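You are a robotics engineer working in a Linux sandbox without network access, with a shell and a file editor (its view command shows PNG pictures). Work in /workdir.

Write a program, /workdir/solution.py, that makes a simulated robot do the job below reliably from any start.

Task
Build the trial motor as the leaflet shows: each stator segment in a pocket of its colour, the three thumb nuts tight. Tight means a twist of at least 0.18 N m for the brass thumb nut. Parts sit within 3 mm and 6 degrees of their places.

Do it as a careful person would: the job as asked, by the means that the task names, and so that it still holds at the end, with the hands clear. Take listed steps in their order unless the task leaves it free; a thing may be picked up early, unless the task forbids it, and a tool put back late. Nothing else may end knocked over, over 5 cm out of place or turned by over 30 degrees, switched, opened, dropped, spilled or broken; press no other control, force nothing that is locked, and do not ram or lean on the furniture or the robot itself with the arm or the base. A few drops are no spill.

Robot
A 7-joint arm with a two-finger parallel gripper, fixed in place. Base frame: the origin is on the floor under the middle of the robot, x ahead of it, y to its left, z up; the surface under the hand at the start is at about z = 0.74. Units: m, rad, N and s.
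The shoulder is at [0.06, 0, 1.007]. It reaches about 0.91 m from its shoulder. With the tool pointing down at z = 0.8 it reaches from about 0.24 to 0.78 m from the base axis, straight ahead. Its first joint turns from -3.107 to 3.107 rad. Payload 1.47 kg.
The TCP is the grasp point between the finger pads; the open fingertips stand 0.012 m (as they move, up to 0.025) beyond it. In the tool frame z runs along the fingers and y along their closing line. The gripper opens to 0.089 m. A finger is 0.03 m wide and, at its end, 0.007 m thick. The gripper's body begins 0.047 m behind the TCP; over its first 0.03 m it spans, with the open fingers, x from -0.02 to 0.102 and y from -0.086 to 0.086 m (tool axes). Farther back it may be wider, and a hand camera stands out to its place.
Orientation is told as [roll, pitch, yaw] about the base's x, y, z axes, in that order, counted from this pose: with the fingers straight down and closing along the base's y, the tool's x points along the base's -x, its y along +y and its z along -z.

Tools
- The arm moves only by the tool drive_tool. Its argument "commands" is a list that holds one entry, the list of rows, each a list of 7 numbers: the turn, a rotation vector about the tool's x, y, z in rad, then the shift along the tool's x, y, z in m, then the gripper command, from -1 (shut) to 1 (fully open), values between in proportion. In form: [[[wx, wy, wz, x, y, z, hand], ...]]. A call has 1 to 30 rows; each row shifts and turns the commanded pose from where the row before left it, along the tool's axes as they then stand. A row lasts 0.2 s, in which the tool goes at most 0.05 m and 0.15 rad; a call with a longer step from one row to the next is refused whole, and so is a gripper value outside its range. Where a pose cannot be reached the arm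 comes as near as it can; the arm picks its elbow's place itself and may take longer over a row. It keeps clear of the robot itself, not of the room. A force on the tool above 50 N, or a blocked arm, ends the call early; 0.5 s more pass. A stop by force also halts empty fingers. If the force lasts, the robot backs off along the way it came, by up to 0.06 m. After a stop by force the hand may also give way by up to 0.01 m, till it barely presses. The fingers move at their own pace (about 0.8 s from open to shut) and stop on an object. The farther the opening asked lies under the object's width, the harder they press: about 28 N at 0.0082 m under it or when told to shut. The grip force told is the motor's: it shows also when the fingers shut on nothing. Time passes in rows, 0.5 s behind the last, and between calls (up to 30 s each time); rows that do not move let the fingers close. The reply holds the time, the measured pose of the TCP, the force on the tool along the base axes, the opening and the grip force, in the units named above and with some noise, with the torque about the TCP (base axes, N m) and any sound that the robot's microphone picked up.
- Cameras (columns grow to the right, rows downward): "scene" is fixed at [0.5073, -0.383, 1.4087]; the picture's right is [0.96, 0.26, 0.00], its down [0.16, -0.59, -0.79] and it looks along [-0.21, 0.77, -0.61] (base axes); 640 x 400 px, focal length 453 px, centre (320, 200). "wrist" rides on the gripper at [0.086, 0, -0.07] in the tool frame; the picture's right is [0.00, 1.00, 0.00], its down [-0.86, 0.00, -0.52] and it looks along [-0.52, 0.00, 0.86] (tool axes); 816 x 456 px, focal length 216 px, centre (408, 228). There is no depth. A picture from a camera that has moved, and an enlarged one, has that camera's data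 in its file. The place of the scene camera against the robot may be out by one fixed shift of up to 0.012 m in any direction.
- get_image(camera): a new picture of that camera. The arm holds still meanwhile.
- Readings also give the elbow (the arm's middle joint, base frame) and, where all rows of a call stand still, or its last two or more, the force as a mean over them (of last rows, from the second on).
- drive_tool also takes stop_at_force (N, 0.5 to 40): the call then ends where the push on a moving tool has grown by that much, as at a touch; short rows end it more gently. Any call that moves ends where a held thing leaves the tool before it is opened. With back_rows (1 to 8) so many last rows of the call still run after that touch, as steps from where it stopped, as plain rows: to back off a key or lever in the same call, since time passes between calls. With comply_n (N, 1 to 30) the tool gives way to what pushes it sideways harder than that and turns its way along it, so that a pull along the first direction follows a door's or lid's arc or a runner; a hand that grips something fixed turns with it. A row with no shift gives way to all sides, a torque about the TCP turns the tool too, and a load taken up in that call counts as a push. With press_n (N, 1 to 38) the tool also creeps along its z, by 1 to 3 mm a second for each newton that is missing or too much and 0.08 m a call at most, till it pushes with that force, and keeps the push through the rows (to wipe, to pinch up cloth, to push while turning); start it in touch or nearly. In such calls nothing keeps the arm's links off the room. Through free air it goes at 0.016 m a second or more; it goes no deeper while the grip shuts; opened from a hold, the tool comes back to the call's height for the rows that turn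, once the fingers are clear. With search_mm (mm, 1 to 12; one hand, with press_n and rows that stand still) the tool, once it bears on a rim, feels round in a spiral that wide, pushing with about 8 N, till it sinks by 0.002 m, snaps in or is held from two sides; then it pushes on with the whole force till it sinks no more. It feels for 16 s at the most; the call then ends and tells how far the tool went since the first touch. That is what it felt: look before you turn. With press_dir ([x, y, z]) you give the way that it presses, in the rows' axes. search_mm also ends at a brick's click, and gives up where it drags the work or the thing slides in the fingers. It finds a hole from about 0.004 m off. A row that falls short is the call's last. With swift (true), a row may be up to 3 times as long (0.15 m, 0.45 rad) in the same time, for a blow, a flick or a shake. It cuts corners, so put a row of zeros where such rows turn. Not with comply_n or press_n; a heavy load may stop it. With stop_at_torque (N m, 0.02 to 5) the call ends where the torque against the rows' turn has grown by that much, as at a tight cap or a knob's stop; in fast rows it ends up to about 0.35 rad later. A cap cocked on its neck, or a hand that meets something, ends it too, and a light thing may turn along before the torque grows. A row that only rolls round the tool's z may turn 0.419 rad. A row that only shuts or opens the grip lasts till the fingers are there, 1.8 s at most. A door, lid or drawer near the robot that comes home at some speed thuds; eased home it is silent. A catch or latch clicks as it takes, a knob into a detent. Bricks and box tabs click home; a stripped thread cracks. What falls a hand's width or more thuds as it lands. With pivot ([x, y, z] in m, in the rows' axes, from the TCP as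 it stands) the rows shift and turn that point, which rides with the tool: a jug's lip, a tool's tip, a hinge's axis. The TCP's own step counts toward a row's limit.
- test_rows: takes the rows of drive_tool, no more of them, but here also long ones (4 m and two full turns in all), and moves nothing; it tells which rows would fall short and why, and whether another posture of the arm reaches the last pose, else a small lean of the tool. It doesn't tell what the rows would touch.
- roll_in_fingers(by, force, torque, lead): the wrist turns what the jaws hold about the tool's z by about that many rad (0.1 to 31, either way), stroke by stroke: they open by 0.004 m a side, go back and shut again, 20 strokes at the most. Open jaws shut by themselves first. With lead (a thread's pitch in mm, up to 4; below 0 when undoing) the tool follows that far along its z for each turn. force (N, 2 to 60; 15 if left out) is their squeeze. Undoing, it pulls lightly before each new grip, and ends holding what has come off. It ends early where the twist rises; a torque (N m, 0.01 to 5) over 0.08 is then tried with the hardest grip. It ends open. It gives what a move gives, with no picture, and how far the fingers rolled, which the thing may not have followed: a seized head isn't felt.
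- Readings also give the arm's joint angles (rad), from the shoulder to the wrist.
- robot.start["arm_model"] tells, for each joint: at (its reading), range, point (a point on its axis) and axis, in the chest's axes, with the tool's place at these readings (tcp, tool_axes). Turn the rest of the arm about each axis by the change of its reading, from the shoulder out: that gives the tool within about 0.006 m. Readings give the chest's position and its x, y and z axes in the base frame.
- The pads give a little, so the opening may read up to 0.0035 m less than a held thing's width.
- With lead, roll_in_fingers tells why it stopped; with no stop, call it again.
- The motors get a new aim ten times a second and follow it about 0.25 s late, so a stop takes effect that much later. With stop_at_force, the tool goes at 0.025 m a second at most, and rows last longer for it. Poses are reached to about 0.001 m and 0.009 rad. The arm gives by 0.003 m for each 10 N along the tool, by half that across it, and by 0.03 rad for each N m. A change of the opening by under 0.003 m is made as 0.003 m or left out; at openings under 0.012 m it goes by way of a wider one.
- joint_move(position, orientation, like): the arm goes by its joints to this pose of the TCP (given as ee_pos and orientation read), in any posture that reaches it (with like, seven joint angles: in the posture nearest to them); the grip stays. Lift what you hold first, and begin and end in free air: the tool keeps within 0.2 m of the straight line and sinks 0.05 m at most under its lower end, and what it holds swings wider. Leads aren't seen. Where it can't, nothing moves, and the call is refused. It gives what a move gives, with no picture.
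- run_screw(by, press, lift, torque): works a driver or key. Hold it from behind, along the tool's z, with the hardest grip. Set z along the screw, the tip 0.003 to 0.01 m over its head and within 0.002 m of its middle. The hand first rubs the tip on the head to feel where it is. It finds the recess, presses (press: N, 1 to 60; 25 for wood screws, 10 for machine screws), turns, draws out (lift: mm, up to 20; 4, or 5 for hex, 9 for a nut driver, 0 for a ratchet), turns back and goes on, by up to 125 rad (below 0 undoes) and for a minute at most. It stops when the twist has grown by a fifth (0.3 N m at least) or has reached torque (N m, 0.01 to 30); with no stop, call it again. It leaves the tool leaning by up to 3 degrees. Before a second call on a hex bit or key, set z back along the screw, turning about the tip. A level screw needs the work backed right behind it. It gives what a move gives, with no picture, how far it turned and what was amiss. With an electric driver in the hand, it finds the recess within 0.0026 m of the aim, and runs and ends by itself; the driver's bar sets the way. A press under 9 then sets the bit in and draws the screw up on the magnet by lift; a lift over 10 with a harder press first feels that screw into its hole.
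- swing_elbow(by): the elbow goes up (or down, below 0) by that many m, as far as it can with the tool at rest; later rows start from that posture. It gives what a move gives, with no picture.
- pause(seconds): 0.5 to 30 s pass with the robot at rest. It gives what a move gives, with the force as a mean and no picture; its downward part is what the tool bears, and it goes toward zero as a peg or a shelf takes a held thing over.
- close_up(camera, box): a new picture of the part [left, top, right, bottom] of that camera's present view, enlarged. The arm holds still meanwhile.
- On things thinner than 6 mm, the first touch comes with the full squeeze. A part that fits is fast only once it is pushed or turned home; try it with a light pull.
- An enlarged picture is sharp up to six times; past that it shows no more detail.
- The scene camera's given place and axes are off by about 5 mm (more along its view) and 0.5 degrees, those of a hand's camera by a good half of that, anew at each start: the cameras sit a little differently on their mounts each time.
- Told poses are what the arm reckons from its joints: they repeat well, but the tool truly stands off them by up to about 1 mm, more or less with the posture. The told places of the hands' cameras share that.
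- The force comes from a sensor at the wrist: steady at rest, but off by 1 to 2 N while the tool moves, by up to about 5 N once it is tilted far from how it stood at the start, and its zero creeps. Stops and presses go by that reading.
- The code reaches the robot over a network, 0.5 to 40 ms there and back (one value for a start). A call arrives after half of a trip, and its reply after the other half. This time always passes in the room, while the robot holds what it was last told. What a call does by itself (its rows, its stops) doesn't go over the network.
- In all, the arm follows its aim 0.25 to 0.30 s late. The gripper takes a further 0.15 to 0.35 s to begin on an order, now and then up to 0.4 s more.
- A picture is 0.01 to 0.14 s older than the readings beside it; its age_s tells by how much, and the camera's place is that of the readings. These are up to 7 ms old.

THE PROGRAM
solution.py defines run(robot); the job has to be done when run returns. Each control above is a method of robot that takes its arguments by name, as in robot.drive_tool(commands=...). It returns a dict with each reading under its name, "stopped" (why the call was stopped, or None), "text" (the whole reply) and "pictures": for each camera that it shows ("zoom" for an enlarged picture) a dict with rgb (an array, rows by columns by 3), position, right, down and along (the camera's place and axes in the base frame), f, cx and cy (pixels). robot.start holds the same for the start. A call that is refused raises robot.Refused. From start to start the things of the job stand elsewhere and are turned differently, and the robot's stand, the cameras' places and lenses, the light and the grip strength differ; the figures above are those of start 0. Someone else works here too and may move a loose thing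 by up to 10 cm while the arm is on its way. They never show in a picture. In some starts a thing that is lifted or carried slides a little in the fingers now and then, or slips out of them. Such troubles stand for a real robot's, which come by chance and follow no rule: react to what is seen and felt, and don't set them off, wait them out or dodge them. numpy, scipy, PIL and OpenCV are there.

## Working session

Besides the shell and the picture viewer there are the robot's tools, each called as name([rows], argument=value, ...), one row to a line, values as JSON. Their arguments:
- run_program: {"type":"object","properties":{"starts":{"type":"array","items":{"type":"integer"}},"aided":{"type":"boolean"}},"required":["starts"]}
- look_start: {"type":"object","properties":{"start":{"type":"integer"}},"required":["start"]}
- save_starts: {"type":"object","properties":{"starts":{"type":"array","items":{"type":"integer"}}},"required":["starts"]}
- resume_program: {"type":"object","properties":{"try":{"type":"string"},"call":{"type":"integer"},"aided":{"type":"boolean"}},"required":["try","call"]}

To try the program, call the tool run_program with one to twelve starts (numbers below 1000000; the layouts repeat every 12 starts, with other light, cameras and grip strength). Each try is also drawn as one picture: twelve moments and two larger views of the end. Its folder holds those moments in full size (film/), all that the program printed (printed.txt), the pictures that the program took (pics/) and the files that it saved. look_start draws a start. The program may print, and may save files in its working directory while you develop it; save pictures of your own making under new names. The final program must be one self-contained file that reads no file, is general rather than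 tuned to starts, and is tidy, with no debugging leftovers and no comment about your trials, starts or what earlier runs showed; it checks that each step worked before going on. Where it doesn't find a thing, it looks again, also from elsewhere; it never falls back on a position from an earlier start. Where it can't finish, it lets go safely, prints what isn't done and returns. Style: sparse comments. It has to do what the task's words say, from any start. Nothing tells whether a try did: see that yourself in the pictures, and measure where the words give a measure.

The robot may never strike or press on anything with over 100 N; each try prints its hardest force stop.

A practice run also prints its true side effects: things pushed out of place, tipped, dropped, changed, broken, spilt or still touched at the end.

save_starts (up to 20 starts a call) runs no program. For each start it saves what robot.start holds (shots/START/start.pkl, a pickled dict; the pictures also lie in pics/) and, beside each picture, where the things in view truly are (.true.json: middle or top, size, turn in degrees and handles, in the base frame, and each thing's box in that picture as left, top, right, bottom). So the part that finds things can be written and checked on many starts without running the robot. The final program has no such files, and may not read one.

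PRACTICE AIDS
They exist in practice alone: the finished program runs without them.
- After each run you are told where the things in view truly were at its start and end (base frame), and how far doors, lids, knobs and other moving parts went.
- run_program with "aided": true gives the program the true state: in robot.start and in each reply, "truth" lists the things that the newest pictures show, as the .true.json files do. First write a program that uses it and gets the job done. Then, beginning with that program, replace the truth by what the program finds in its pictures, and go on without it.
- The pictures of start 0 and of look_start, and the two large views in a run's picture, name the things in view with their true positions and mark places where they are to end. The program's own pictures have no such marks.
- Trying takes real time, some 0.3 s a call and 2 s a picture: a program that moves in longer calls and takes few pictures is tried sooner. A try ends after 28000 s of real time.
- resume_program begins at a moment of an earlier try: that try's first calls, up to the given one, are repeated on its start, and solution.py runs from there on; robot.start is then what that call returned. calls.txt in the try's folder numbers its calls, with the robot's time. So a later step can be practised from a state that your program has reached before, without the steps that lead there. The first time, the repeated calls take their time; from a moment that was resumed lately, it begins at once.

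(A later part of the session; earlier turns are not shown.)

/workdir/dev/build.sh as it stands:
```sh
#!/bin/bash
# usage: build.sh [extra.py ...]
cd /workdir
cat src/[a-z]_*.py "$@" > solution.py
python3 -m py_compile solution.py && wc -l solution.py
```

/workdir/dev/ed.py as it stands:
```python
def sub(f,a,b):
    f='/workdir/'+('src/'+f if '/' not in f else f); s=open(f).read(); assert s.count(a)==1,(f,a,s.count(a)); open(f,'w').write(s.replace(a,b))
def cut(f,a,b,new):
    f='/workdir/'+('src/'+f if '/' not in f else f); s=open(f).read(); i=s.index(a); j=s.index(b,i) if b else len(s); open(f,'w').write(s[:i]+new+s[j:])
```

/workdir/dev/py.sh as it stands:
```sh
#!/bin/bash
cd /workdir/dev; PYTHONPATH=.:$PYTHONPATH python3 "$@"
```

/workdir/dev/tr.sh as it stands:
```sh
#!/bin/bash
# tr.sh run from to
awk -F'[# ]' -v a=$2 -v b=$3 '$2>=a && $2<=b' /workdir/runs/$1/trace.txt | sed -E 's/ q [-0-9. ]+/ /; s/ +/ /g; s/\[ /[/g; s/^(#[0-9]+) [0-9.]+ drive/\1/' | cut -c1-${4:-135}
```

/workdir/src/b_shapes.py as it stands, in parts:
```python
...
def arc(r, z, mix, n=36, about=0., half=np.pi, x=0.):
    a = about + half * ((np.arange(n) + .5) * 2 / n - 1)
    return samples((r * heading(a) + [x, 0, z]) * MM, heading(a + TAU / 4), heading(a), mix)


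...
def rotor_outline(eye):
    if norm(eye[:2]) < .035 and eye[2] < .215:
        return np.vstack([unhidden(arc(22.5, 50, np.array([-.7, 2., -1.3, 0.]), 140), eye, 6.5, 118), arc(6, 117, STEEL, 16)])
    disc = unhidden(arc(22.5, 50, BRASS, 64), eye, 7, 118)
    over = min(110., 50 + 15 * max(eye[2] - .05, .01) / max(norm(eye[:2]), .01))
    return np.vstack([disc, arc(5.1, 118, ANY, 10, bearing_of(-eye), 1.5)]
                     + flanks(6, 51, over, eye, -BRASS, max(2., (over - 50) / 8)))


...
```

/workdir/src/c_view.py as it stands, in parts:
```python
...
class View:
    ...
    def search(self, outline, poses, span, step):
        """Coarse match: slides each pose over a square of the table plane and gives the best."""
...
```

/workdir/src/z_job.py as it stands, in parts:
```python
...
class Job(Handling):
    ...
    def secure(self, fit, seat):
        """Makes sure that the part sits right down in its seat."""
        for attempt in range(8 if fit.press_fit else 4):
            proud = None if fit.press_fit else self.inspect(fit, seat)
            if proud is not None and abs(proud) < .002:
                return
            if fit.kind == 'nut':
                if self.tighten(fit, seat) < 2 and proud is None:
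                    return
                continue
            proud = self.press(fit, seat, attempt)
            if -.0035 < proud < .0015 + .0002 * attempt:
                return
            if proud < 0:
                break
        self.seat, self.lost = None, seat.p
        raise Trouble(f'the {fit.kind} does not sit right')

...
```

run_program(starts=[1009,1018,1019,1020,1021,1022,1023,1024])

```text
start 1009: the program ran to its end; ended at 1449 s after 569 calls; force stops 0; side effects: none; picture: runs/047_start1009/film.png
truly, at the start (base frame, m): trial motor housing middle [0.535, 0.15, 0.794], turned -90.0 degrees; red stator segment middle [0.42, 0.212, 0.762], turned -99.0 degrees; yellow stator segment middle [0.383, 0.305, 0.762], turned -13.0 degrees; blue stator segment middle [0.502, 0.421, 0.762], turned -105.0 degrees; red stator segment middle [0.569, 0.39, 0.762], turned 73.0 degrees; yellow stator segment middle [0.426, 0.424, 0.762], turned -61.0 degrees; blue stator segment middle [0.607, 0.588, 0.762], turned 0.0 degrees; red stator segment middle [0.411, 0.585, 0.762], turned -130.0 degrees; yellow stator segment middle [0.461, 0.318, 0.762], turned -121.0 degrees; blue stator segment middle [0.653, 0.437, 0.762], turned 59.0 degrees; motor bearing middle [0.645, 0.244, 0.748], turned 135.0 degrees; motor bearing middle [0.339, 0.195, 0.748], turned 38.0 degrees; magnet rotor middle [0.811, -0.165, 0.799], turned -84.0 degrees; terminal ring middle [0.392, 0.06, 0.749], turned 0.0 degrees; three-armed end shield middle [0.58, -0.021, 0.749], turned -162.0 degrees; white spacer middle [0.648, -0.147, 0.748], turned 160.0 degrees
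truly, at the end (base frame, m): trial motor housing middle [0.535, 0.15, 0.794], turned -90.0 degrees; red stator segment middle [0.576, 0.15, 0.792], turned -90.0 degrees; yellow stator segment middle [0.542, 0.109, 0.792], turned -171.0 degrees; blue stator segment middle [0.566, 0.124, 0.792], turned -130.0 degrees; red stator segment middle [0.515, 0.185, 0.792], turned 30.0 degrees; yellow stator segment middle [0.567, 0.176, 0.792], turned -50.0 degrees; blue stator segment middle [0.497, 0.136, 0.792], turned 110.0 degrees; red stator segment middle [0.515, 0.115, 0.792], turned 149.0 degrees; yellow stator segment middle [0.496, 0.164, 0.792], turned 69.0 degrees; blue stator segment middle [0.542, 0.19, 0.792], turned -10.0 degrees; motor bearing middle [0.536, 0.15, 0.852], turned 129.0 degrees; magnet rotor middle [0.536, 0.15, 0.819], turned -52.0 degrees; terminal ring middle [0.542, 0.16, 0.822], turned 30.0 degrees; three-armed end shield middle [0.542, 0.138, 0.843], turned -90.0 degrees; white spacer middle [0.484, 0.192, 0.826], turned 50.0 degrees; white spacer middle [0.524, 0.084, 0.826], turned -89.0 degrees
The motor is built, and its nuts are tight.

start 1018: the program ran to its end; ended at 2096 s after 903 calls; force stops 0; side effects: none; picture: runs/047_start1018/film.png
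truly, at the start (base frame, m): trial motor housing middle [0.449, 0.449, 0.794], turned -45.0 degrees; red stator segment middle [0.232, 0.708, 0.762], turned 140.0 degrees; yellow stator segment middle [0.178, 0.624, 0.762], turned -15.0 degrees; blue stator segment middle [0.306, 0.516, 0.762], turned -53.0 degrees; red stator segment middle [0.374, 0.553, 0.762], turned 150.0 degrees; yellow stator segment middle [0.158, 0.792, 0.762], turned -141.0 degrees; blue stator segment middle [0.564, 0.513, 0.762], turned -120.0 degrees; red stator segment middle [0.067, 0.689, 0.762], turned -83.0 degrees; yellow stator segment middle [0.438, 0.611, 0.762], turned -70.0 degrees; blue stator segment middle [0.262, 0.598, 0.762], turned -66.0 degrees; motor bearing middle [0.14, 0.501, 0.748], turned 81.0 degrees; motor bearing middle [0.263, 0.381, 0.748], turned -53.0 degrees; magnet rotor middle [0.83, 0.162, 0.799], turned -123.0 degrees; terminal ring middle [0.531, 0.247, 0.749], turned -137.0 degrees; three-armed end shield middle [0.644, 0.393, 0.749], turned -42.0 degrees; white spacer middle [0.735, -0.012, 0.748], turned 59.0 degrees
truly, at the end (base frame, m): trial motor housing middle [0.449, 0.449, 0.794], turned -45.0 degrees; red stator segment middle [0.479, 0.478, 0.792], turned -45.0 degrees; yellow stator segment middle [0.453, 0.49, 0.792], turned -5.0 degrees; blue stator segment middle [0.425, 0.483, 0.792], turned 35.0 degrees; red stator segment middle [0.409, 0.46, 0.792], turned 75.0 degrees; yellow stator segment middle [0.483, 0.426, 0.792], turned -125.0 degrees; blue stator segment middle [0.431, 0.412, 0.792], turned 155.0 degrees; red stator segment middle [0.46, 0.409, 0.792], turned -165.0 degrees; yellow stator segment middle [0.411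, 0.432, 0.792], turned 115.0 degrees; blue stator segment middle [0.49, 0.452, 0.792], turned -85.0 degrees; motor bearing middle [0.45, 0.449, 0.852], turned -75.0 degrees; magnet rotor middle [0.449, 0.449, 0.819], turned -97.0 degrees; terminal ring middle [0.44, 0.44, 0.822], turned -165.0 degrees; three-armed end shield middle [0.461, 0.446, 0.843], turned -45.0 degrees; white spacer middle [0.488, 0.395, 0.826], turned 104.0 degrees; brass thumb nut middle [0.382, 0.443, 0.848], turned 33.0 degrees
Trying again, as the yellow has left the fingers.
Trying again, as the yellow has left the fingers.
Trying again, as the yellow has left the fingers.
Trying again, as the blue has left the fingers.
Trying again, as the rotor does not sit right.
Trying again, as the ring does not go into its seat.
The motor is built, and its nuts are tight.

start 1019: the program ran to its end; ended at 1753 s after 747 calls; force stops 0; side effects: none; picture: runs/047_start1019/film.png
truly, at the start (base frame, m): trial motor housing middle [0.414, 0.414, 0.794], turned -45.0 degrees; red stator segment middle [0.247, 0.491, 0.762], turned 47.0 degrees; yellow stator segment middle [0.284, 0.691, 0.762], turned 11.0 degrees; blue stator segment middle [0.373, 0.692, 0.762], turned 157.0 degrees; red stator segment middle [0.122, 0.695, 0.762], turned -52.0 degrees; yellow stator segment middle [0.496, 0.496, 0.762], turned -33.0 degrees; blue stator segment middle [0.192, 0.414, 0.762], turned 89.0 degrees; red stator segment middle [0.337, 0.556, 0.762], turned -137.0 degrees; yellow stator segment middle [0.13, 0.54, 0.762], turned -91.0 degrees; blue stator segment middle [0.427, 0.602, 0.762], turned -24.0 degrees; motor bearing middle [0.117, 0.469, 0.748], turned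 -120.0 degrees; motor bearing middle [0.323, 0.635, 0.748], turned -67.0 degrees; magnet rotor middle [0.797, 0.163, 0.799], turned 37.0 degrees; terminal ring middle [0.423, 0.241, 0.749], turned 138.0 degrees; three-armed end shield middle [0.598, 0.351, 0.749], turned 120.0 degrees; white spacer middle [0.491, 0.065, 0.748], turned 36.0 degrees
truly, at the end (base frame, m): trial motor housing middle [0.414, 0.414, 0.794], turned -45.0 degrees; red stator segment middle [0.374, 0.424, 0.792], turned 75.0 degrees; yellow stator segment middle [0.377, 0.397, 0.792], turned 115.0 degrees; blue stator segment middle [0.396, 0.376, 0.792], turned 155.0 degrees; red stator segment middle [0.442, 0.443, 0.792], turned -45.0 degrees; blue stator segment middle [0.39, 0.447, 0.792], turned 35.0 degrees; red stator segment middle [0.424, 0.374, 0.792], turned -165.0 degrees; yellow stator segment middle [0.447, 0.39, 0.792], turned -125.0 degrees; blue stator segment middle [0.454, 0.418, 0.792], turned -85.0 degrees; motor bearing middle [0.414, 0.415, 0.852], turned -54.0 degrees; magnet rotor middle [0.414, 0.414, 0.819], turned 75.0 degrees; terminal ring middle [0.405, 0.406, 0.822], turned -165.0 degrees; three-armed end shield middle [0.404, 0.406, 0.843], turned -165.0 degrees; white spacer middle [0.452, 0.359, 0.826], turned 114.0 degrees; brass thumb nut middle [0.442, 0.474, 0.848], turned -102.0 degrees; brass thumb nut middle [0.452, 0.359, 0.848], turned 86.0 degrees
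Trying again, as the yellow has left the fingers.
Trying again, as the blue has left the fingers.
Trying again, as the bearing has left the fingers.
The motor is built, and its nuts are tight.

start 1020: the program ran to its end; ended at 1442 s after 575 calls; force stops 0; side effects: none; picture: runs/047_start1020/film.png
truly, at the start (base frame, m): trial motor housing middle [0.308, 0.449, 0.794], turned -45.0 degrees; red stator segment middle [0.45, 0.518, 0.762], turned -33.0 degrees; yellow stator segment middle [0.125, 0.451, 0.762], turned -56.0 degrees; blue stator segment middle [0.125, 0.668, 0.762], turned -125.0 degrees; red stator segment middle [0.214, 0.609, 0.762], turned -87.0 degrees; yellow stator segment middle [0.214, 0.704, 0.762], turned -6.0 degrees; blue stator segment middle [-0.052, 0.567, 0.762], turned -65.0 degrees; red stator segment middle [0.091, 0.533, 0.762], turned 35.0 degrees; yellow stator segment middle [0.347, 0.639, 0.762], turned -59.0 degrees; blue stator segment middle [0.052, 0.685, 0.762], turned -120.0 degrees; motor bearing middle [0.02, 0.504, 0.748], turned 162.0 degrees; motor bearing middle [0.237, 0.367, 0.748], turned 118.0 degrees; magnet rotor middle [0.629, 0.214, 0.799], turned 55.0 degrees; terminal ring middle [0.337, 0.265, 0.749], turned 153.0 degrees; three-armed end shield middle [0.506, 0.388, 0.749], turned 25.0 degrees; white spacer middle [0.463, 0.162, 0.748], turned 165.0 degrees
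truly, at the end (base frame, m): trial motor housing middle [0.308, 0.449, 0.794], turned -45.0 degrees; red stator segment middle [0.336, 0.478, 0.792], turned -45.0 degrees; yellow stator segment middle [0.341, 0.425, 0.792], turned -124.0 degrees; blue stator segment middle [0.29, 0.412, 0.792], turned 156.0 degrees; red stator segment middle [0.318, 0.41, 0.792], turned -165.0 degrees; yellow stator segment middle [0.27, 0.431, 0.792], turned 115.0 degrees; blue stator segment middle [0.348, 0.453, 0.792], turned -85.0 degrees; red stator segment middle [0.269, 0.459, 0.792], turned 75.0 degrees; yellow stator segment middle [0.311, 0.49, 0.792], turned -5.0 degrees; blue stator segment middle [0.284, 0.483, 0.792], turned 35.0 degrees; motor bearing middle [0.308, 0.449, 0.852], turned 127.0 degrees; magnet rotor middle [0.308, 0.45, 0.819], turned 103.0 degrees; terminal ring middle [0.298, 0.441, 0.822], turned -165.0 degrees; three-armed end shield middle [0.305, 0.462, 0.843], turned 75.0 degrees; white spacer middle [0.241, 0.444, 0.826], turned -53.0 degrees; white spacer middle [0.346, 0.395, 0.826], turned -42.0 degrees
The motor is built, and its nuts are tight.

start 1021: the program ran to its end; ended at 1647 s after 677 calls; force stops 0; side effects: none; picture: runs/047_start1021/film.png
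truly, at the start (base frame, m): trial motor housing middle [0.535, 0.15, 0.794], turned -90.0 degrees; red stator segment middle [0.42, 0.212, 0.762], turned -99.0 degrees; yellow stator segment middle [0.383, 0.305, 0.762], turned -13.0 degrees; blue stator segment middle [0.502, 0.421, 0.762], turned -105.0 degrees; red stator segment middle [0.569, 0.39, 0.762], turned 73.0 degrees; yellow stator segment middle [0.426, 0.424, 0.762], turned -61.0 degrees; blue stator segment middle [0.607, 0.588, 0.762], turned 0.0 degrees; red stator segment middle [0.411, 0.585, 0.762], turned -130.0 degrees; yellow stator segment middle [0.461, 0.318, 0.762], turned -121.0 degrees; blue stator segment middle [0.653, 0.437, 0.762], turned 59.0 degrees; motor bearing middle [0.645, 0.244, 0.748], turned 135.0 degrees; motor bearing middle [0.339, 0.195, 0.748], turned 38.0 degrees; magnet rotor middle [0.811, -0.165, 0.799], turned -84.0 degrees; terminal ring middle [0.392, 0.06, 0.749], turned 0.0 degrees; three-armed end shield middle [0.58, -0.021, 0.749], turned -162.0 degrees; white spacer middle [0.648, -0.147, 0.748], turned 160.0 degrees
truly, at the end (base frame, m): trial motor housing middle [0.535, 0.15, 0.794], turned -90.0 degrees; red stator segment middle [0.575, 0.15, 0.792], turned -90.0 degrees; yellow stator segment middle [0.542, 0.109, 0.792], turned -170.0 degrees; blue stator segment middle [0.567, 0.124, 0.792], turned -130.0 degrees; red stator segment middle [0.515, 0.185, 0.792], turned 30.0 degrees; blue stator segment middle [0.496, 0.136, 0.792], turned 110.0 degrees; red stator segment middle [0.515, 0.115, 0.792], turned 150.0 degrees; yellow stator segment middle [0.496, 0.164, 0.792], turned 70.0 degrees; blue stator segment middle [0.542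, 0.189, 0.792], turned -10.0 degrees; motor bearing middle [0.535, 0.15, 0.852], turned 132.0 degrees; magnet rotor middle [0.535, 0.15, 0.819], turned -50.0 degrees; terminal ring middle [0.542, 0.161, 0.822], turned 30.0 degrees; three-armed end shield middle [0.541, 0.138, 0.843], turned -90.0 degrees; white spacer middle [0.483, 0.192, 0.826], turned 56.0 degrees; white spacer middle [0.523, 0.084, 0.826], turned -90.0 degrees; brass thumb nut middle [0.523, 0.084, 0.848], turned 10.0 degrees
Trying again, as the red has left the fingers.
Trying again, as the red is not between the fingers.
Trying again, as the arm was stopped: the arm fell short.
Trying again, as the table is not felt where it should be.
Trying again, as the nut has slid in the fingers.
The motor is built, and its nuts are tight.

start 1022: the program ran to its end; ended at 1474 s after 584 calls; force stops 0; side effects: none; picture: runs/047_start1022/film.png
truly, at the start (base frame, m): trial motor housing middle [0.535, 0.1, 0.794], turned -90.0 degrees; red stator segment middle [0.366, 0.419, 0.762], turned 145.0 degrees; yellow stator segment middle [0.513, -0.012, 0.762], turned -9.0 degrees; blue stator segment middle [0.616, 0.497, 0.762], turned 85.0 degrees; red stator segment middle [0.671, 0.002, 0.762], turned 11.0 degrees; yellow stator segment middle [0.571, 0.215, 0.762], turned -71.0 degrees; blue stator segment middle [0.73, 0.344, 0.762], turned 114.0 degrees; red stator segment middle [0.691, 0.253, 0.762], turned 109.0 degrees; yellow stator segment middle [0.645, 0.155, 0.762], turned -159.0 degrees; blue stator segment middle [0.47, 0.323, 0.762], turned -43.0 degrees; motor bearing middle [0.463, 0.392, 0.748], turned -99.0 degrees; motor bearing middle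 [0.673, 0.069, 0.748], turned 46.0 degrees; magnet rotor middle [0.605, -0.378, 0.799], turned -174.0 degrees; terminal ring middle [0.394, -0.2, 0.749], turned 33.0 degrees; three-armed end shield middle [0.573, -0.133, 0.749], turned -92.0 degrees; white spacer middle [0.333, 0.032, 0.748], turned 121.0 degrees
truly, at the end (base frame, m): trial motor housing middle [0.535, 0.1, 0.794], turned -90.0 degrees; red stator segment middle [0.514, 0.065, 0.792], turned 150.0 degrees; yellow stator segment middle [0.496, 0.114, 0.792], turned 70.0 degrees; blue stator segment middle [0.542, 0.139, 0.792], turned -10.0 degrees; red stator segment middle [0.515, 0.135, 0.792], turned 30.0 degrees; blue stator segment middle [0.497, 0.086, 0.792], turned 110.0 degrees; red stator segment middle [0.576, 0.1, 0.792], turned -90.0 degrees; yellow stator segment middle [0.542, 0.061, 0.792], turned -170.0 degrees; blue stator segment middle [0.566, 0.074, 0.792], turned -130.0 degrees; motor bearing middle [0.535, 0.1, 0.852], turned 55.0 degrees; magnet rotor middle [0.535, 0.1, 0.819], turned -129.0 degrees; terminal ring middle [0.542, 0.11, 0.822], turned 30.0 degrees; three-armed end shield middle [0.541, 0.088, 0.843], turned -90.0 degrees; white spacer middle [0.524, 0.034, 0.826], turned 178.0 degrees; brass thumb nut middle [0.523, 0.034, 0.848], turned -158.0 degrees; brass thumb nut middle [0.484, 0.143, 0.848], turned -56.0 degrees
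The motor is built, and its nuts are tight.

start 1023: the program ran to its end; ended at 1369 s after 544 calls; force stops 0; side effects: none; picture: runs/047_start1023/film.png
truly, at the start (base frame, m): trial motor housing middle [0.343, 0.414, 0.794], turned -45.0 degrees; red stator segment middle [0.237, 0.575, 0.762], turned -95.0 degrees; yellow stator segment middle [0.164, 0.405, 0.762], turned 5.0 degrees; blue stator segment middle [0.303, 0.651, 0.762], turned -120.0 degrees; red stator segment middle [0.015, 0.536, 0.762], turned -1.0 degrees; yellow stator segment middle [0.161, 0.664, 0.762], turned -103.0 degrees; blue stator segment middle [0.101, 0.598, 0.762], turned 105.0 degrees; red stator segment middle [0.049, 0.678, 0.762], turned 76.0 degrees; yellow stator segment middle [0.422, 0.539, 0.762], turned 176.0 degrees; blue stator segment middle [0.196, 0.719, 0.762], turned -165.0 degrees; motor bearing middle [0.37, 0.571, 0.748], turned -39.0 degrees; motor bearing middle [0.223, 0.275, 0.748], turned 78.0 degrees; magnet rotor middle [0.542, 0.034, 0.799], turned -17.0 degrees; terminal ring middle [0.448, 0.214, 0.749], turned 51.0 degrees; three-armed end shield middle [0.542, 0.337, 0.749], turned -137.0 degrees; white spacer middle [0.601, 0.132, 0.748], turned 35.0 degrees
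truly, at the end (base frame, m): trial motor housing middle [0.343, 0.414, 0.794], turned -45.0 degrees; red stator segment middle [0.354, 0.374, 0.792], turned -166.0 degrees; yellow stator segment middle [0.347, 0.455, 0.792], turned -5.0 degrees; blue stator segment middle [0.383, 0.417, 0.792], turned -85.0 degrees; red stator segment middle [0.371, 0.442, 0.792], turned -45.0 degrees; yellow stator segment middle [0.376, 0.391, 0.792], turned -125.0 degrees; blue stator segment middle [0.32, 0.447, 0.792], turned 35.0 degrees; red stator segment middle [0.304, 0.424, 0.792], turned 75.0 degrees; yellow stator segment middle [0.306, 0.396, 0.792], turned 115.0 degrees; blue stator segment middle [0.326, 0.377, 0.792], turned 155.0 degrees; motor bearing middle [0.343, 0.414, 0.853], turned 76.0 degrees; magnet rotor middle [0.343, 0.414, 0.819], turned 29.0 degrees; terminal ring middle [0.34, 0.425, 0.822], turned 75.0 degrees; three-armed end shield middle [0.333, 0.405, 0.843], turned -165.0 degrees; white spacer middle [0.277, 0.407, 0.826], turned 97.0 degrees; white spacer middle [0.381, 0.358, 0.826], turned -10.0 degrees
The motor is built, and its nuts are tight.

start 1024: the program ran to its end; ended at 1556 s after 653 calls; force stops 0; side effects: none; picture: runs/047_start1024/film.png
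truly, at the start (base frame, m): trial motor housing middle [0.484, 0.343, 0.794], turned -45.0 degrees; red stator segment middle [0.339, 0.413, 0.762], turned -72.0 degrees; yellow stator segment middle [0.213, 0.519, 0.762], turned -130.0 degrees; blue stator segment middle [0.324, 0.263, 0.762], turned -44.0 degrees; red stator segment middle [0.603, 0.466, 0.762], turned -136.0 degrees; yellow stator segment middle [0.193, 0.459, 0.762], turned -129.0 degrees; blue stator segment middle [0.103, 0.446, 0.762], turned 134.0 degrees; red stator segment middle [0.368, 0.565, 0.762], turned -141.0 degrees; yellow stator segment middle [0.489, 0.516, 0.762], turned 56.0 degrees; blue stator segment middle [0.324, 0.609, 0.762], turned 2.0 degrees; motor bearing middle [0.569, 0.418, 0.748], turned -106.0 degrees; motor bearing middle [0.386, 0.46, 0.748], turned 59.0 degrees; magnet rotor middle [0.874, 0.324, 0.799], turned -164.0 degrees; terminal ring middle [0.542, 0.129, 0.749], turned -55.0 degrees; three-armed end shield middle [0.704, 0.262, 0.749], turned -62.0 degrees; white spacer middle [0.724, -0.041, 0.748], turned -99.0 degrees
truly, at the end (base frame, m): trial motor housing middle [0.484, 0.343, 0.794], turned -45.0 degrees; red stator segment middle [0.513, 0.372, 0.792], turned -45.0 degrees; yellow stator segment middle [0.518, 0.319, 0.792], turned -125.0 degrees; blue stator segment middle [0.525, 0.347, 0.792], turned -85.0 degrees; red stator segment middle [0.446, 0.353, 0.792], turned 75.0 degrees; yellow stator segment middle [0.447, 0.325, 0.792], turned 115.0 degrees; blue stator segment middle [0.467, 0.307, 0.792], turned 155.0 degrees; red stator segment middle [0.495, 0.304, 0.792], turned -165.0 degrees; blue stator segment middle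 [0.46, 0.377, 0.792], turned 35.0 degrees; motor bearing middle [0.485, 0.343, 0.852], turned -106.0 degrees; magnet rotor middle [0.485, 0.343, 0.819], turned -147.0 degrees; terminal ring middle [0.497, 0.339, 0.822], turned -45.0 degrees; three-armed end shield middle [0.497, 0.339, 0.843], turned -45.0 degrees; white spacer middle [0.523, 0.288, 0.826], turned -60.0 degrees; brass thumb nut middle [0.523, 0.288, 0.848], turned -178.0 degrees; brass thumb nut middle [0.418, 0.337, 0.848], turned 23.0 degrees
The motor is built, and its nuts are tight.
```

```bash
cd /workdir; awk '/---- rotor/{f=1} /---- spacer/{f=0} f' runs/047_start1018/log.txt | grep -v "joint_move\|notice" | cut -c1-130 | head -60
```

```text
#470 ---- rotor
#472 t913 approach rot98(830,161) lean 0.35 tw -0.0 cost 0.7 open 28 suits 1 rights () 
#478 t924 take w12.0 F[ 0.1 -0.2 -4.6] q[ 0. -0. -0.]
#480 t929 measure_load  0.83>0.83 d[1.  0.6 0.1] r[-0.   0.  -0.4] w12.0 
#482 t936 foot 22.6 F[ 0.2 -0.4 -1.1]
#486 t941 inspect rotor 0.95 high -2.8 
#493 t953 push left -4.5 w0.0
#496 t957 press proud -5.7
   fit area 849 start [454.7 444.4 819.1] tilt 22
#508 t983 find_stray [454.6 448.2 761.9] size [ 57.2  53.5 114.1] 
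#516 t1000 take w12.0 F[ 0.2 -0.4 -5.3] q[-0.1  0.   1.5]
#521 t1014 put_down rot/-1/100(188,467) q[ 0.2 -0.   1.7]
#521 ---- rotor
#529 t1024 approach rot72(202,466) lean 0.00 tw 1.6 cost 0.0 open 28 suits 1 rights () 
#533 t1034 take w12.0 F[-0.3  0.2 -5.6] q[ 0.2 -0.   1.6]
#535 t1037 measure_load  0.90>0.99 d[6.9 0.2 0.1] r[ 0.   0.1 -0. ] w12.0 
#537 t1044 foot 28.2 F[ 0.1 -0.6 -4.8]
#540 t1047 inspect rotor 0.32 high None 
#549 t1061 push left 4.8 w0.0
#552 t1065 press proud -0.1
#556 ---- ring
#558 t1077 approach rin100(535,258) lean 0.60 tw -0.0 cost 2.2 open 39 suits 0 rights () 
#563 t1085 take w21.3 F[-0.1  0.  -0.9] q[ 0.  -0.1  0. ]
#568 t1099 put_down rin100(117,517) q[ 0.2 -2.1  2. ]
#572 t1107 approach rin94(118,519) lean 0.00 tw -0.0 cost 0.0 open 28 suits 1 rights () 
#577 t1115 take w55.5 F[ 0.2  0.  -0.5] q[ 0. -0. -0.]
#579 t1119 measure_load  0.63>0.63 d[ 1.1  0.4 -1.9] r[ 0.5  0.5 -0.1] w55.5 
#581 t1122 foot 109.5 F[-0.7 -0.2  3.5]
#583 t1124 measure_load  0.64>0.64 d[-0.4  0.2  0. ] r[ 0.  -0.8 -0.3] w56.0 
#588 t1130 foot 109.2 F[0.4 0.3 1.3]
#590 t1131 measure_load  0.63>0.63 d[ 0.4 -0.   1.4] r[0.1 0.1 1. ] w55.5 
#593 t1135 foot 108.2 F[-0.5 -0.7  3. ]
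#595 t1137 measure_load  0.64>0.64 d[-0.2  0.1 -1.4] r[-0.1  0.4  0.5] w55.5 
#599 t1142 foot 108.3 F[1.4 0.3 1.3]
#601 t1143 measure_load  0.64>0.64 d[ 0.5  0.1 -0.2] r[ 0.2  0.3 -0.2] w55.5 
#606 t1149 foot 107.8 F[ 0.1 -0.5 -0.9]
#608 t1150 measure_load  0.63>0.63 d[-0.7  0.5  0.4] r[ 0.   0.  -0.1] w55.5 
#613 t1156 foot 109.4 F[-0.3  0.5  2.1]
#619 t1171 put_down rin100(52,659) q[-0.1  0.1  1.5]
#620 ---- ring
#622 t1176 approach rin98(51,657) lean 0.00 tw 1.7 cost 0.0 open 28 suits 1 rights () 
#626 t1183 take w55.5 F[-0.3 -0.4 -0.9] q[-0.1  0.1  1.6]
#628 t1187 measure_load  0.99>0.99 d[ 0.7  0.1 -2.1] r[0.4 1.3 1. ] w55.5 
#631 t1193 foot 74.4 F[ 0.  -0.6 -0.4]
#634 t1197 inspect ring 0.85 high -0.3 
```

```bash
cd /workdir; grep -B6 -A8 -m1 "fell short" runs/047_start1021/log.txt | grep -v notice | cut -c1-170
```

```text
(no output)
```

```bash
cd /workdir; grep -n "~~\|RAISES\|!!" runs/047_start1021/log.txt | grep -v "twist at" | cut -c1-200; n=$(grep -m1 "~~ #.*reach" runs/047_start1021/log.txt | sed 's/.*~~ #\([0-9]*\) .*/\1/'); echo $n; grep -B7 -A7 -m1 "~~ #.*reach" runs/047_start1021/log.txt | grep -v notice | cut -c1-150;  dev/tr.sh 047_start1021 $((n-4)) $((n+4)) | cut -c1-130
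```

```text
27:   !! #106 drive_tool stopped in row 15: the held thing left the tool; the commanded pose is now the measured one
33:#124 t241 take RAISES the red is not between the fingers [553.8 178.1 838.5] w62.0
39:#145 t290 put_down RAISES the table is not felt where it should be [597.3 317.3 774.9] w42.4

#1 4 [473.2 246.5 1123.8] [-0.1 0. -22.2] F [0.1 0.1 -0.1] T [-1. 1. 0.] w88.8 g0 
#2 30 [586.1 -113.6 1071.2] [0.2 -0.1 137.8] F [0.1 -0.1 0.1] T [1. 1. 0.] w88.8 g0 
#3 14 [552. -268.5 1049.8] [0.1 0.1 61.6] F [0.4 0.2 0. ] T [-4. 7. 0.] w88.8 g0 
```

```bash
cd /workdir; sed -n 24,46p runs/047_start1021/log.txt | grep -v notice | cut -c1-150;  dev/tr.sh 047_start1021 121 145 | cut -c1-125
```

```text
#99 t190 approach red91(568,388) lean 0.00 tw -0.6 cost 0.0 open 46 suits 1 rights () 
#105 t199 take w30.0 F[-0.1  0.4 -1.6] q[ 0.3 -0.3 -0.5]
   !! #106 drive_tool stopped in row 15: the held thing left the tool; the commanded pose is now the measured one
#108 t204 inspect red 0.10 high None 
   fit area 606 start [550.2 173.1 782.5] tilt 38
#117 t224 find_stray [547.  170.7 756.3] size [40.7 56.  56.6] 
#124 t241 take RAISES the red is not between the fingers [553.8 178.1 838.5] w62.0
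   fit area 824 start [554.2 173.1 766.5] tilt 28
#137 t265 find_stray [547.3 175.1 749.3] size [55.4 42.9 57.6] 
#142 t279 take w42.4 F[ 0.   0.3 -2.1] q[ 0.  -0.   0.3]
#145 t290 put_down RAISES the table is not felt where it should be [597.3 317.3 774.9] w42.4
#150 t303 put_down red/-1/100(661,328) q[ 0.1 -0.   0.5]
#151 ---- red
#153 t312 approach red94(419,211) lean 0.00 tw -2.1 cost 1.0 open 51 suits 0 rights () 
#160 t323 take w35.2 F[-0.1  0.5 -1.1] q[ 0.5 -0.1 -2. ]
#164 t333 put_down red100(374,221) q[ 0.5  0.1 -1.6]
   joint_move #166 [ 0.8 -0.3 -0.2  2.1 -0.1  1.3 -1.5]
#121 17 [546. 181.2 814.9] [0.1 -0.1 -150. ] F [0.3 -0.5 0.5] T [-9. 2. 1.] w62.0 g0 stopped in row 14: the force on the tool
#122 1 [545.2 181.7 821.3] [0. -0.1 -150. ] F [-0.1 0. -0.4] T [1. -1. 0.] w62.0 g0 
#123 1 [552.2 178.5 833.2] [0.7 0.7 -150. ] F [0.7 -5.6 17.7] T [-29. -3. 3.] w14.4 g28 
#124 1 [553.8 178.1 838.5] [0.9 1.1 -150.1] F [0.3 0.3 -0.2] T [-4. 5. 0.] w62.0 g0 
#125 6 [547.5 180.7 911.8] [0.2 0.3 -150.1] F [-0.1 0.5 -0.2] T [-7. -1. 0.] w62.0 g0 
#126 2 [547.4 180. 930.2] [0.1 0.1 -150.1] F [-0.1 0.2 -0.2] T [-2. 0. 0.] w62.0 g0 
#127 17 [563.8 124. 938.8] [0.1 0.1 -70.7] F [0. 0.3 -0.1] T [-4. 1. 1.] w88.8 g0 
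#129 30 [530.1 218.8 938.6] [0.1 0.1 109.4] F [0.1 0.2 0. ] T [-3. 1. 1.] w88.8 g0 
#130 1 [530.2 218.7 938.7] [0.1 0.1 109.4] F [0.1 0.3 -0.2] T [-4. 2. 0.] w88.8 g0 
#132 11 [537.4 241.4 954. ] [-0.2 11.2 128.9] F [0. 0.4 -0.3] T [-6. -1. 0.] w88.8 g0 
#134 10 [442.6 166.5 953.7] [0.3 11.3 128.5] F [-0.2 0.5 0. ] T [-8. -3. 0.] w88.8 g0 
#135 2 [443.6 167.2 953.6] [0.2 11.8 128.5] F [-0.2 0.5 0.1] T [-7. -2. -1.] w88.8 g0 
#136 2 [443.2 166.1 954. ] [-0.3 11.7 128.9] F [0. 0.3 -0.3] T [-4. -1. 0.] w88.8 g0 
#138 15 [564.2 173.9 860.7] [-0.2 -0.4 179.9] F [0. 0.6 0. ] T [-8. -1. 1.] w60.8 g0 
#139 2 [564. 174. 838.6] [-0.3 -0.3 179.9] F [-0.1 0.5 -0.3] T [-7. 0. 0.] w60.8 g0 
#140 14 [564. 173.9 805.1] [-0.3 -0.2 179.9] F [-0.1 0.3 -0.2] T [-3. -1. 1.] w60.8 g0 
#141 1 [564.6 175.3 807.4] [-0.4 -0.2 -179.8] F [-0.5 1.4 3.1] T [10. -6. 1.] w42.4 g28 
#142 7 [563.9 173.6 840.4] [-0.1 -0.3 -179.9] F [0. 0.3 -2.1] T [-3. -3. 0.] w42.4 g27 
#143 13 [597.2 318.1 847.2] [0. 0.2 -178.5] F [-0.1 0.6 -1.9] T [-9. -5. 0.] w42.4 g27 
#144 2 [597.3 318.1 847.5] [0.1 -0.5 -178.5] F [-0.3 0.5 -1.8] T [-6. -8. 1.] w42.4 g27 
#145 29 [597.3 317.3 774.9] [0.1 -0.5 -178.4] F [-0.1 0.7 -1.6] T [-9. -4. 0.] w42.4 g27 
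```

```bash
cd /workdir; cat > dev/st.py <<'E'
import glob,re,collections,numpy as np
S=collections.defaultdict(list); I=collections.defaultdict(list); P=collections.defaultdict(list); N=collections.Counter(); FT=collections.defaultdict(list)
for f in sorted(glob.glob('/workdir/runs/0[4-9]*/log.txt')):
    if int(f.split('/')[-2][:3])<43: continue
    k=None; first=True; nb=0
    for l in open(f):
        m=re.search(r'---- (\w+)',l)
        if m: k=m[1]; first=True
        if k=='shield': nb=1
        kk=k+'2' if k=='bearing' and nb else k
        m=re.search(r'measure_load \w* ([\d.]+)>([\d.]+)',l)
        if m and first: S[kk].append(float(m[2]))
        m=re.search(r' foot ([\d.]+)',l)
        if m and first: FT[kk].append(float(m[1])); first=False
        m=re.search(r'inspect \w+ ([\d.]+) high (\S+)',l)
        if m and m[2]!='None': I[kk].append((float(m[1]),float(m[2])))
        m=re.search(r'press proud (\S+)',l)
        if m: P[kk].append(float(m[1]))
np.set_printoptions(precision=2,suppress=True,linewidth=200)
for k in S:
    print(k,len(S[k]),'load',np.sort(S[k])[:4],'foot',np.percentile(FT[k],[0,50,90,100]))
    if I[k]: a=np.array(I[k]); print('    insp',np.sort(a[:,0])[:3],np.percentile(a[:,1],[0,5,50,95,100]))
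    if P[k]: print('    press',len(P[k]),np.sort(P[k])[[0,-1]] if len(P[k])>8 else P[k], (np.array(P[k])>1.5).sum())
E
python3 dev/st.py
```

```text
bearing 43 load [0.95 0.95 0.95 0.95] foot [21.7 28.  38.3 38.5]
    press 28 [-1.9  0.4] 0
red 80 load [0.72 0.73 0.73 0.73] foot [37.8  38.7  40.32 41.4 ]
    insp [0.82 0.83 0.85] [-0.7  -0.1   0.4   1.01  1.2 ]
    press 2 [-0.2, -0.2] 0
yellow 78 load [0.7  0.74 0.74 0.75] foot [37.6  38.7  39.56 41.  ]
    insp [0.61 0.63 0.65] [-0.6  -0.03  0.7   1.42  1.8 ]
    press 2 [0.0, 0.1] 0
blue 78 load [0.82 0.82 0.82 0.82] foot [37.6  38.85 40.13 41.1 ]
    insp [0.56 0.57 0.58] [-0.6 -0.3  0.8  1.6  1.7]
    press 4 [-0.2, -0.2, 0.1, -0.1] 0
rotor 30 load [0.6  0.71 0.75 0.79] foot [19.8  21.05 22.4  28.2 ]
    insp [0.74 0.77 0.82] [-3.   -2.96 -1.6  -0.92 -0.8 ]
    press 9 [-5.7  0.1] 0
ring 26 load [0.63 0.87 0.89 0.89] foot [ 73.4   74.35  75.3  109.5 ]
    insp [0.8  0.8  0.81] [-1.   -0.6  -0.3   0.18  0.4 ]
spacer 75 load [0.77 0.88 0.88 0.88] foot [ 77.8  78.3 106.7 107.7]
    insp [0.56 0.61 0.62] [-2.1  -0.8   0.5   1.53  2.1 ]
    press 2 [-0.1, 0.1] 0
shield 25 load [0.7  0.7  0.75 0.79] foot [93.4 93.9 94.7 99.9]
    insp [0.55 0.6  0.61] [-1.4  -0.82  0.    0.5   0.5 ]
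bearing2 25 load [0.93 0.94 0.94 0.94] foot [129.   131.4  133.38 134.7 ]
    press 26 [-0.7  6. ] 1
nut 76 load [0.78 0.79 0.79 0.8 ] foot [105.  105.9 106.8 107.7]
    insp [0.67 0.67 0.69] [-1.6  -1.3  -0.7   0.22  5.3 ]
```

```bash
cd /workdir; f=$(grep -l "inspect nut .* high 5.3" runs/04*/log.txt); echo $f; grep -B9 -A9 "inspect nut .* high 5.3" $f | grep -v notice | cut -c1-130; grep -h " turn [0-9]" runs/04[3-7]*/log.txt | awk '{print $4}' | sort -n | uniq -c | awk '{printf "%s:%s ",$2,$1}'; grep -h "roll_in_fingers" runs/04[3-7]*/log.txt | cut -c12- | sed 's/^[0-9]* //' | sort | uniq -c; grep -B3 -A4 "press proud 6.0" runs/04*/log.txt | cut -c1-100
```

```text
runs/046_start1017/log.txt
#536 t929 approach nut88(693,-18) lean 0.00 tw -1.5 cost 0.0 open 42 suits 1 rights () 
#541 t936 take w26.5 F[ 0.1 -0.3  0.3] q[-0.2  0.1 -1.5]
#543 t940 measure_load  0.24>0.90 d[-0.5 -0.8  6.9] r[ 0.1  0.9 -0. ] w26.5 
#545 t943 foot 105.7 F[ 0.2 -0.4  1.9]
   !! #546 roll_in_fingers the grip shut on nothing
   roll 0.0 0 [487.7 254.9 889. ]
#546 t944 turn RAISES the nut is not between the fingers [487.7 254.9 889. ] w0.0
#548 t945 inspect nut 0.82 high 5.2 
#548 ---- nut
#549 t945 inspect nut 0.82 high 5.3 
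   roll 13.003 5 [487.5 252.3 870.7]
   roll 13.003 5 [487.4 252.3 870.9]
   !! #558 roll_in_fingers the twist at the wrist rose to the torque asked for
   roll 11.554 6 [487.8 252.6 872.6]
#558 t1108 turn 37.6
#561 t1110 inspect nut 0.67 high -1.2 
#566 ---- nut
#568 t1124 approach nut92(728,-139) lean 0.00 tw 1.3 cost 0.0 open 42 suits 1 rights () 
0.0:41 0.2:3 0.3:13 0.4:17 0.5:4 0.6:1 1.4:1 2.5:2 2.8:1 5.3:1 35.6:1 36.1:1 36.2:3 36.3:2 36.6:2 36.7:2 36.8:2 37.1:1 37.2:2 37.3:8 37.4:9 37.5:5 37.6:8 37.7:10 37.8:2 37.9:1 38.0:2 38.1:1 38.2:3 38.3:1 38.5:2 39.0:7       1 roll_in_fingers it turns too hard, or the strokes slip, at about 0.27 N m
      1 roll_in_fingers the grip shut on nothing
    163 roll_in_fingers the twist at the wrist rose to the torque asked for
runs/047_start1024/log.txt-#491 t832 foot 134.7 F[ 0.8 -1.   0.2]
runs/047_start1024/log.txt-#498 t838 push left 1.3 w32.0
runs/047_start1024/log.txt-#517 t857 push left 10.8 w15.2
runs/047_start1024/log.txt:#520 t861 press proud 6.0
runs/047_start1024/log.txt-   !! #532 drive_tool stopped in row 1: the held thing left the tool; the
runs/047_start1024/log.txt-#533 t878 push left 5.5 w15.5
runs/047_start1024/log.txt-#536 t882 press proud 0.6
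runs/047_start1024/log.txt-#541 ---- nut
```

```bash
cd /workdir; dev/tr.sh 047_start1024 503 535 | awk '{print $1,$2,$3,$4,$5,$9,$10,$11,$12,$17,$18}' | cut -c1-80 | paste - - ; cat > dev/e1.py <<'E'
from ed import *
sub('b_shapes.py','arc(22.5, 50, np.array([-.7','arc(22.32, 50, np.array([-.7')
sub('z_job.py','if proud is not None and abs(proud) < .002:','if proud is not None and -.0035 < proud < .002:')
E
dev/py.sh e1.py
```

```text
#503 18 [484.1 343.3 913.1] F [-0.1 -1.1 1.2] w15.2 g0	#504 1 [484.1 343.3 913.1] F [-0.1 -1.2 5.9] w15.2 g0
#505 1 [484.3 343.3 912.8] F [-1.3 -2.2 11. -3.] w15.2	#506 1 [484.6 343.4 912.7] F [-1.4 -2. 16.2] w15.2 g0
#507 1 [484.1 342.7 912.3] F [-1.3 -2.3 20.1] w15.2 g0	#508 1 [484.2 342.4 910.4] F [-1. -1.6 23.1] w15.2 g0
#509 1 [484.1 342.3 910. -134.8] F [-1.6 -2.8 -3.] w15.2	#510 1 [483.6 342.3 906. -134.8] F [-0.4 -2.3 -3.] w15.5
#511 1 [483.3 342.1 901.4] F [0.6 -0.8 26.6] w15.2 g1	#512 1 [483.2 342.4 897.4] F [0.4 -1. 26.8] w15.2 g1
#513 1 [483.1 342.2 894. -134.8] F [0.4 -1. -2.] w15.2	#514 1 [483.2 342.5 890.6] F [-0.8 -2. 29. -2.] w15.2
#515 1 [483.4 342.3 890.3] F [-2.5 -3.7 33.8] w15.5 g2	#516 1 [483.3 342.3 890.3] F [-2. -3.9 35.1] w15.5 g2
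#517 3 [484.1 343.3 890.7] F [-0.1 -2.2 3.1] w15.2 g0	#518 2 [483.6 342.8 894.7] F [0.3 -0.8 0.5] w15.2 g0
#519 7 [483.7 344. 890.9] F [0.2 -1. 1.1] w15.2 g0	#520 5 [483.6 343.3 950.4] F [0.3 -0.8 0.5] w15.2 g0
#521 1 [483.6 343.4 950.4] F [0.2 -0.9 0.5] w15.2 g0	#522 19 [483.7 342.3 923.2] F [0.1 -1. 0.5] w15.2 g0
#523 2 [483.6 343.1 924.2] F [-0.1 -0.9 0.6] w15.2 g0	#524 18 [484.7 344. 890.8] F [0.3 -0.6 1.1] w15.2 g1
#525 1 [484.4 344. 890.7] F [-0.1 -0.3 5.8] w15.2 g0	#526 1 [484.5 344.1 890.5] F [-0.1 -0.6 10.7] w15.2 g0
#527 1 [484.5 344.1 890.3] F [-0.2 -0.8 16.2] w14.9 g0	#528 1 [484.4 344. 890.3] F [-2. -1.1 21.9] w15.2 g0
#529 1 [484. 343.7 890.3] F [-1.7 -1. 26.5] w15.5 g1	#530 1 [484.1 343.3 886.9] F [-0.9 -0.1 26.7] w15.5 g1
#531 1 [483.7 342.8 885.2] F [-0.5 -0.1 29. -3.] w15.8	#532 1 [483.3 342.4 885.5] F [-1.2 -1.8 3.3] w15.5 g0
#533 1 [485.2 344. 885.4] F [-0.1 -1.1 2.7] w15.5 g0	#534 2 [484.8 343.5 889.3] F [0.2 -0.9 0.3] w15.5 g0
#535 5 [484.1 344.2 885.5] F [0.2 -0.8 0.8] w15.5 g0	
```

```bash
cd /workdir; dev/build.sh dev/log.py
```

```text
2018 solution.py
```

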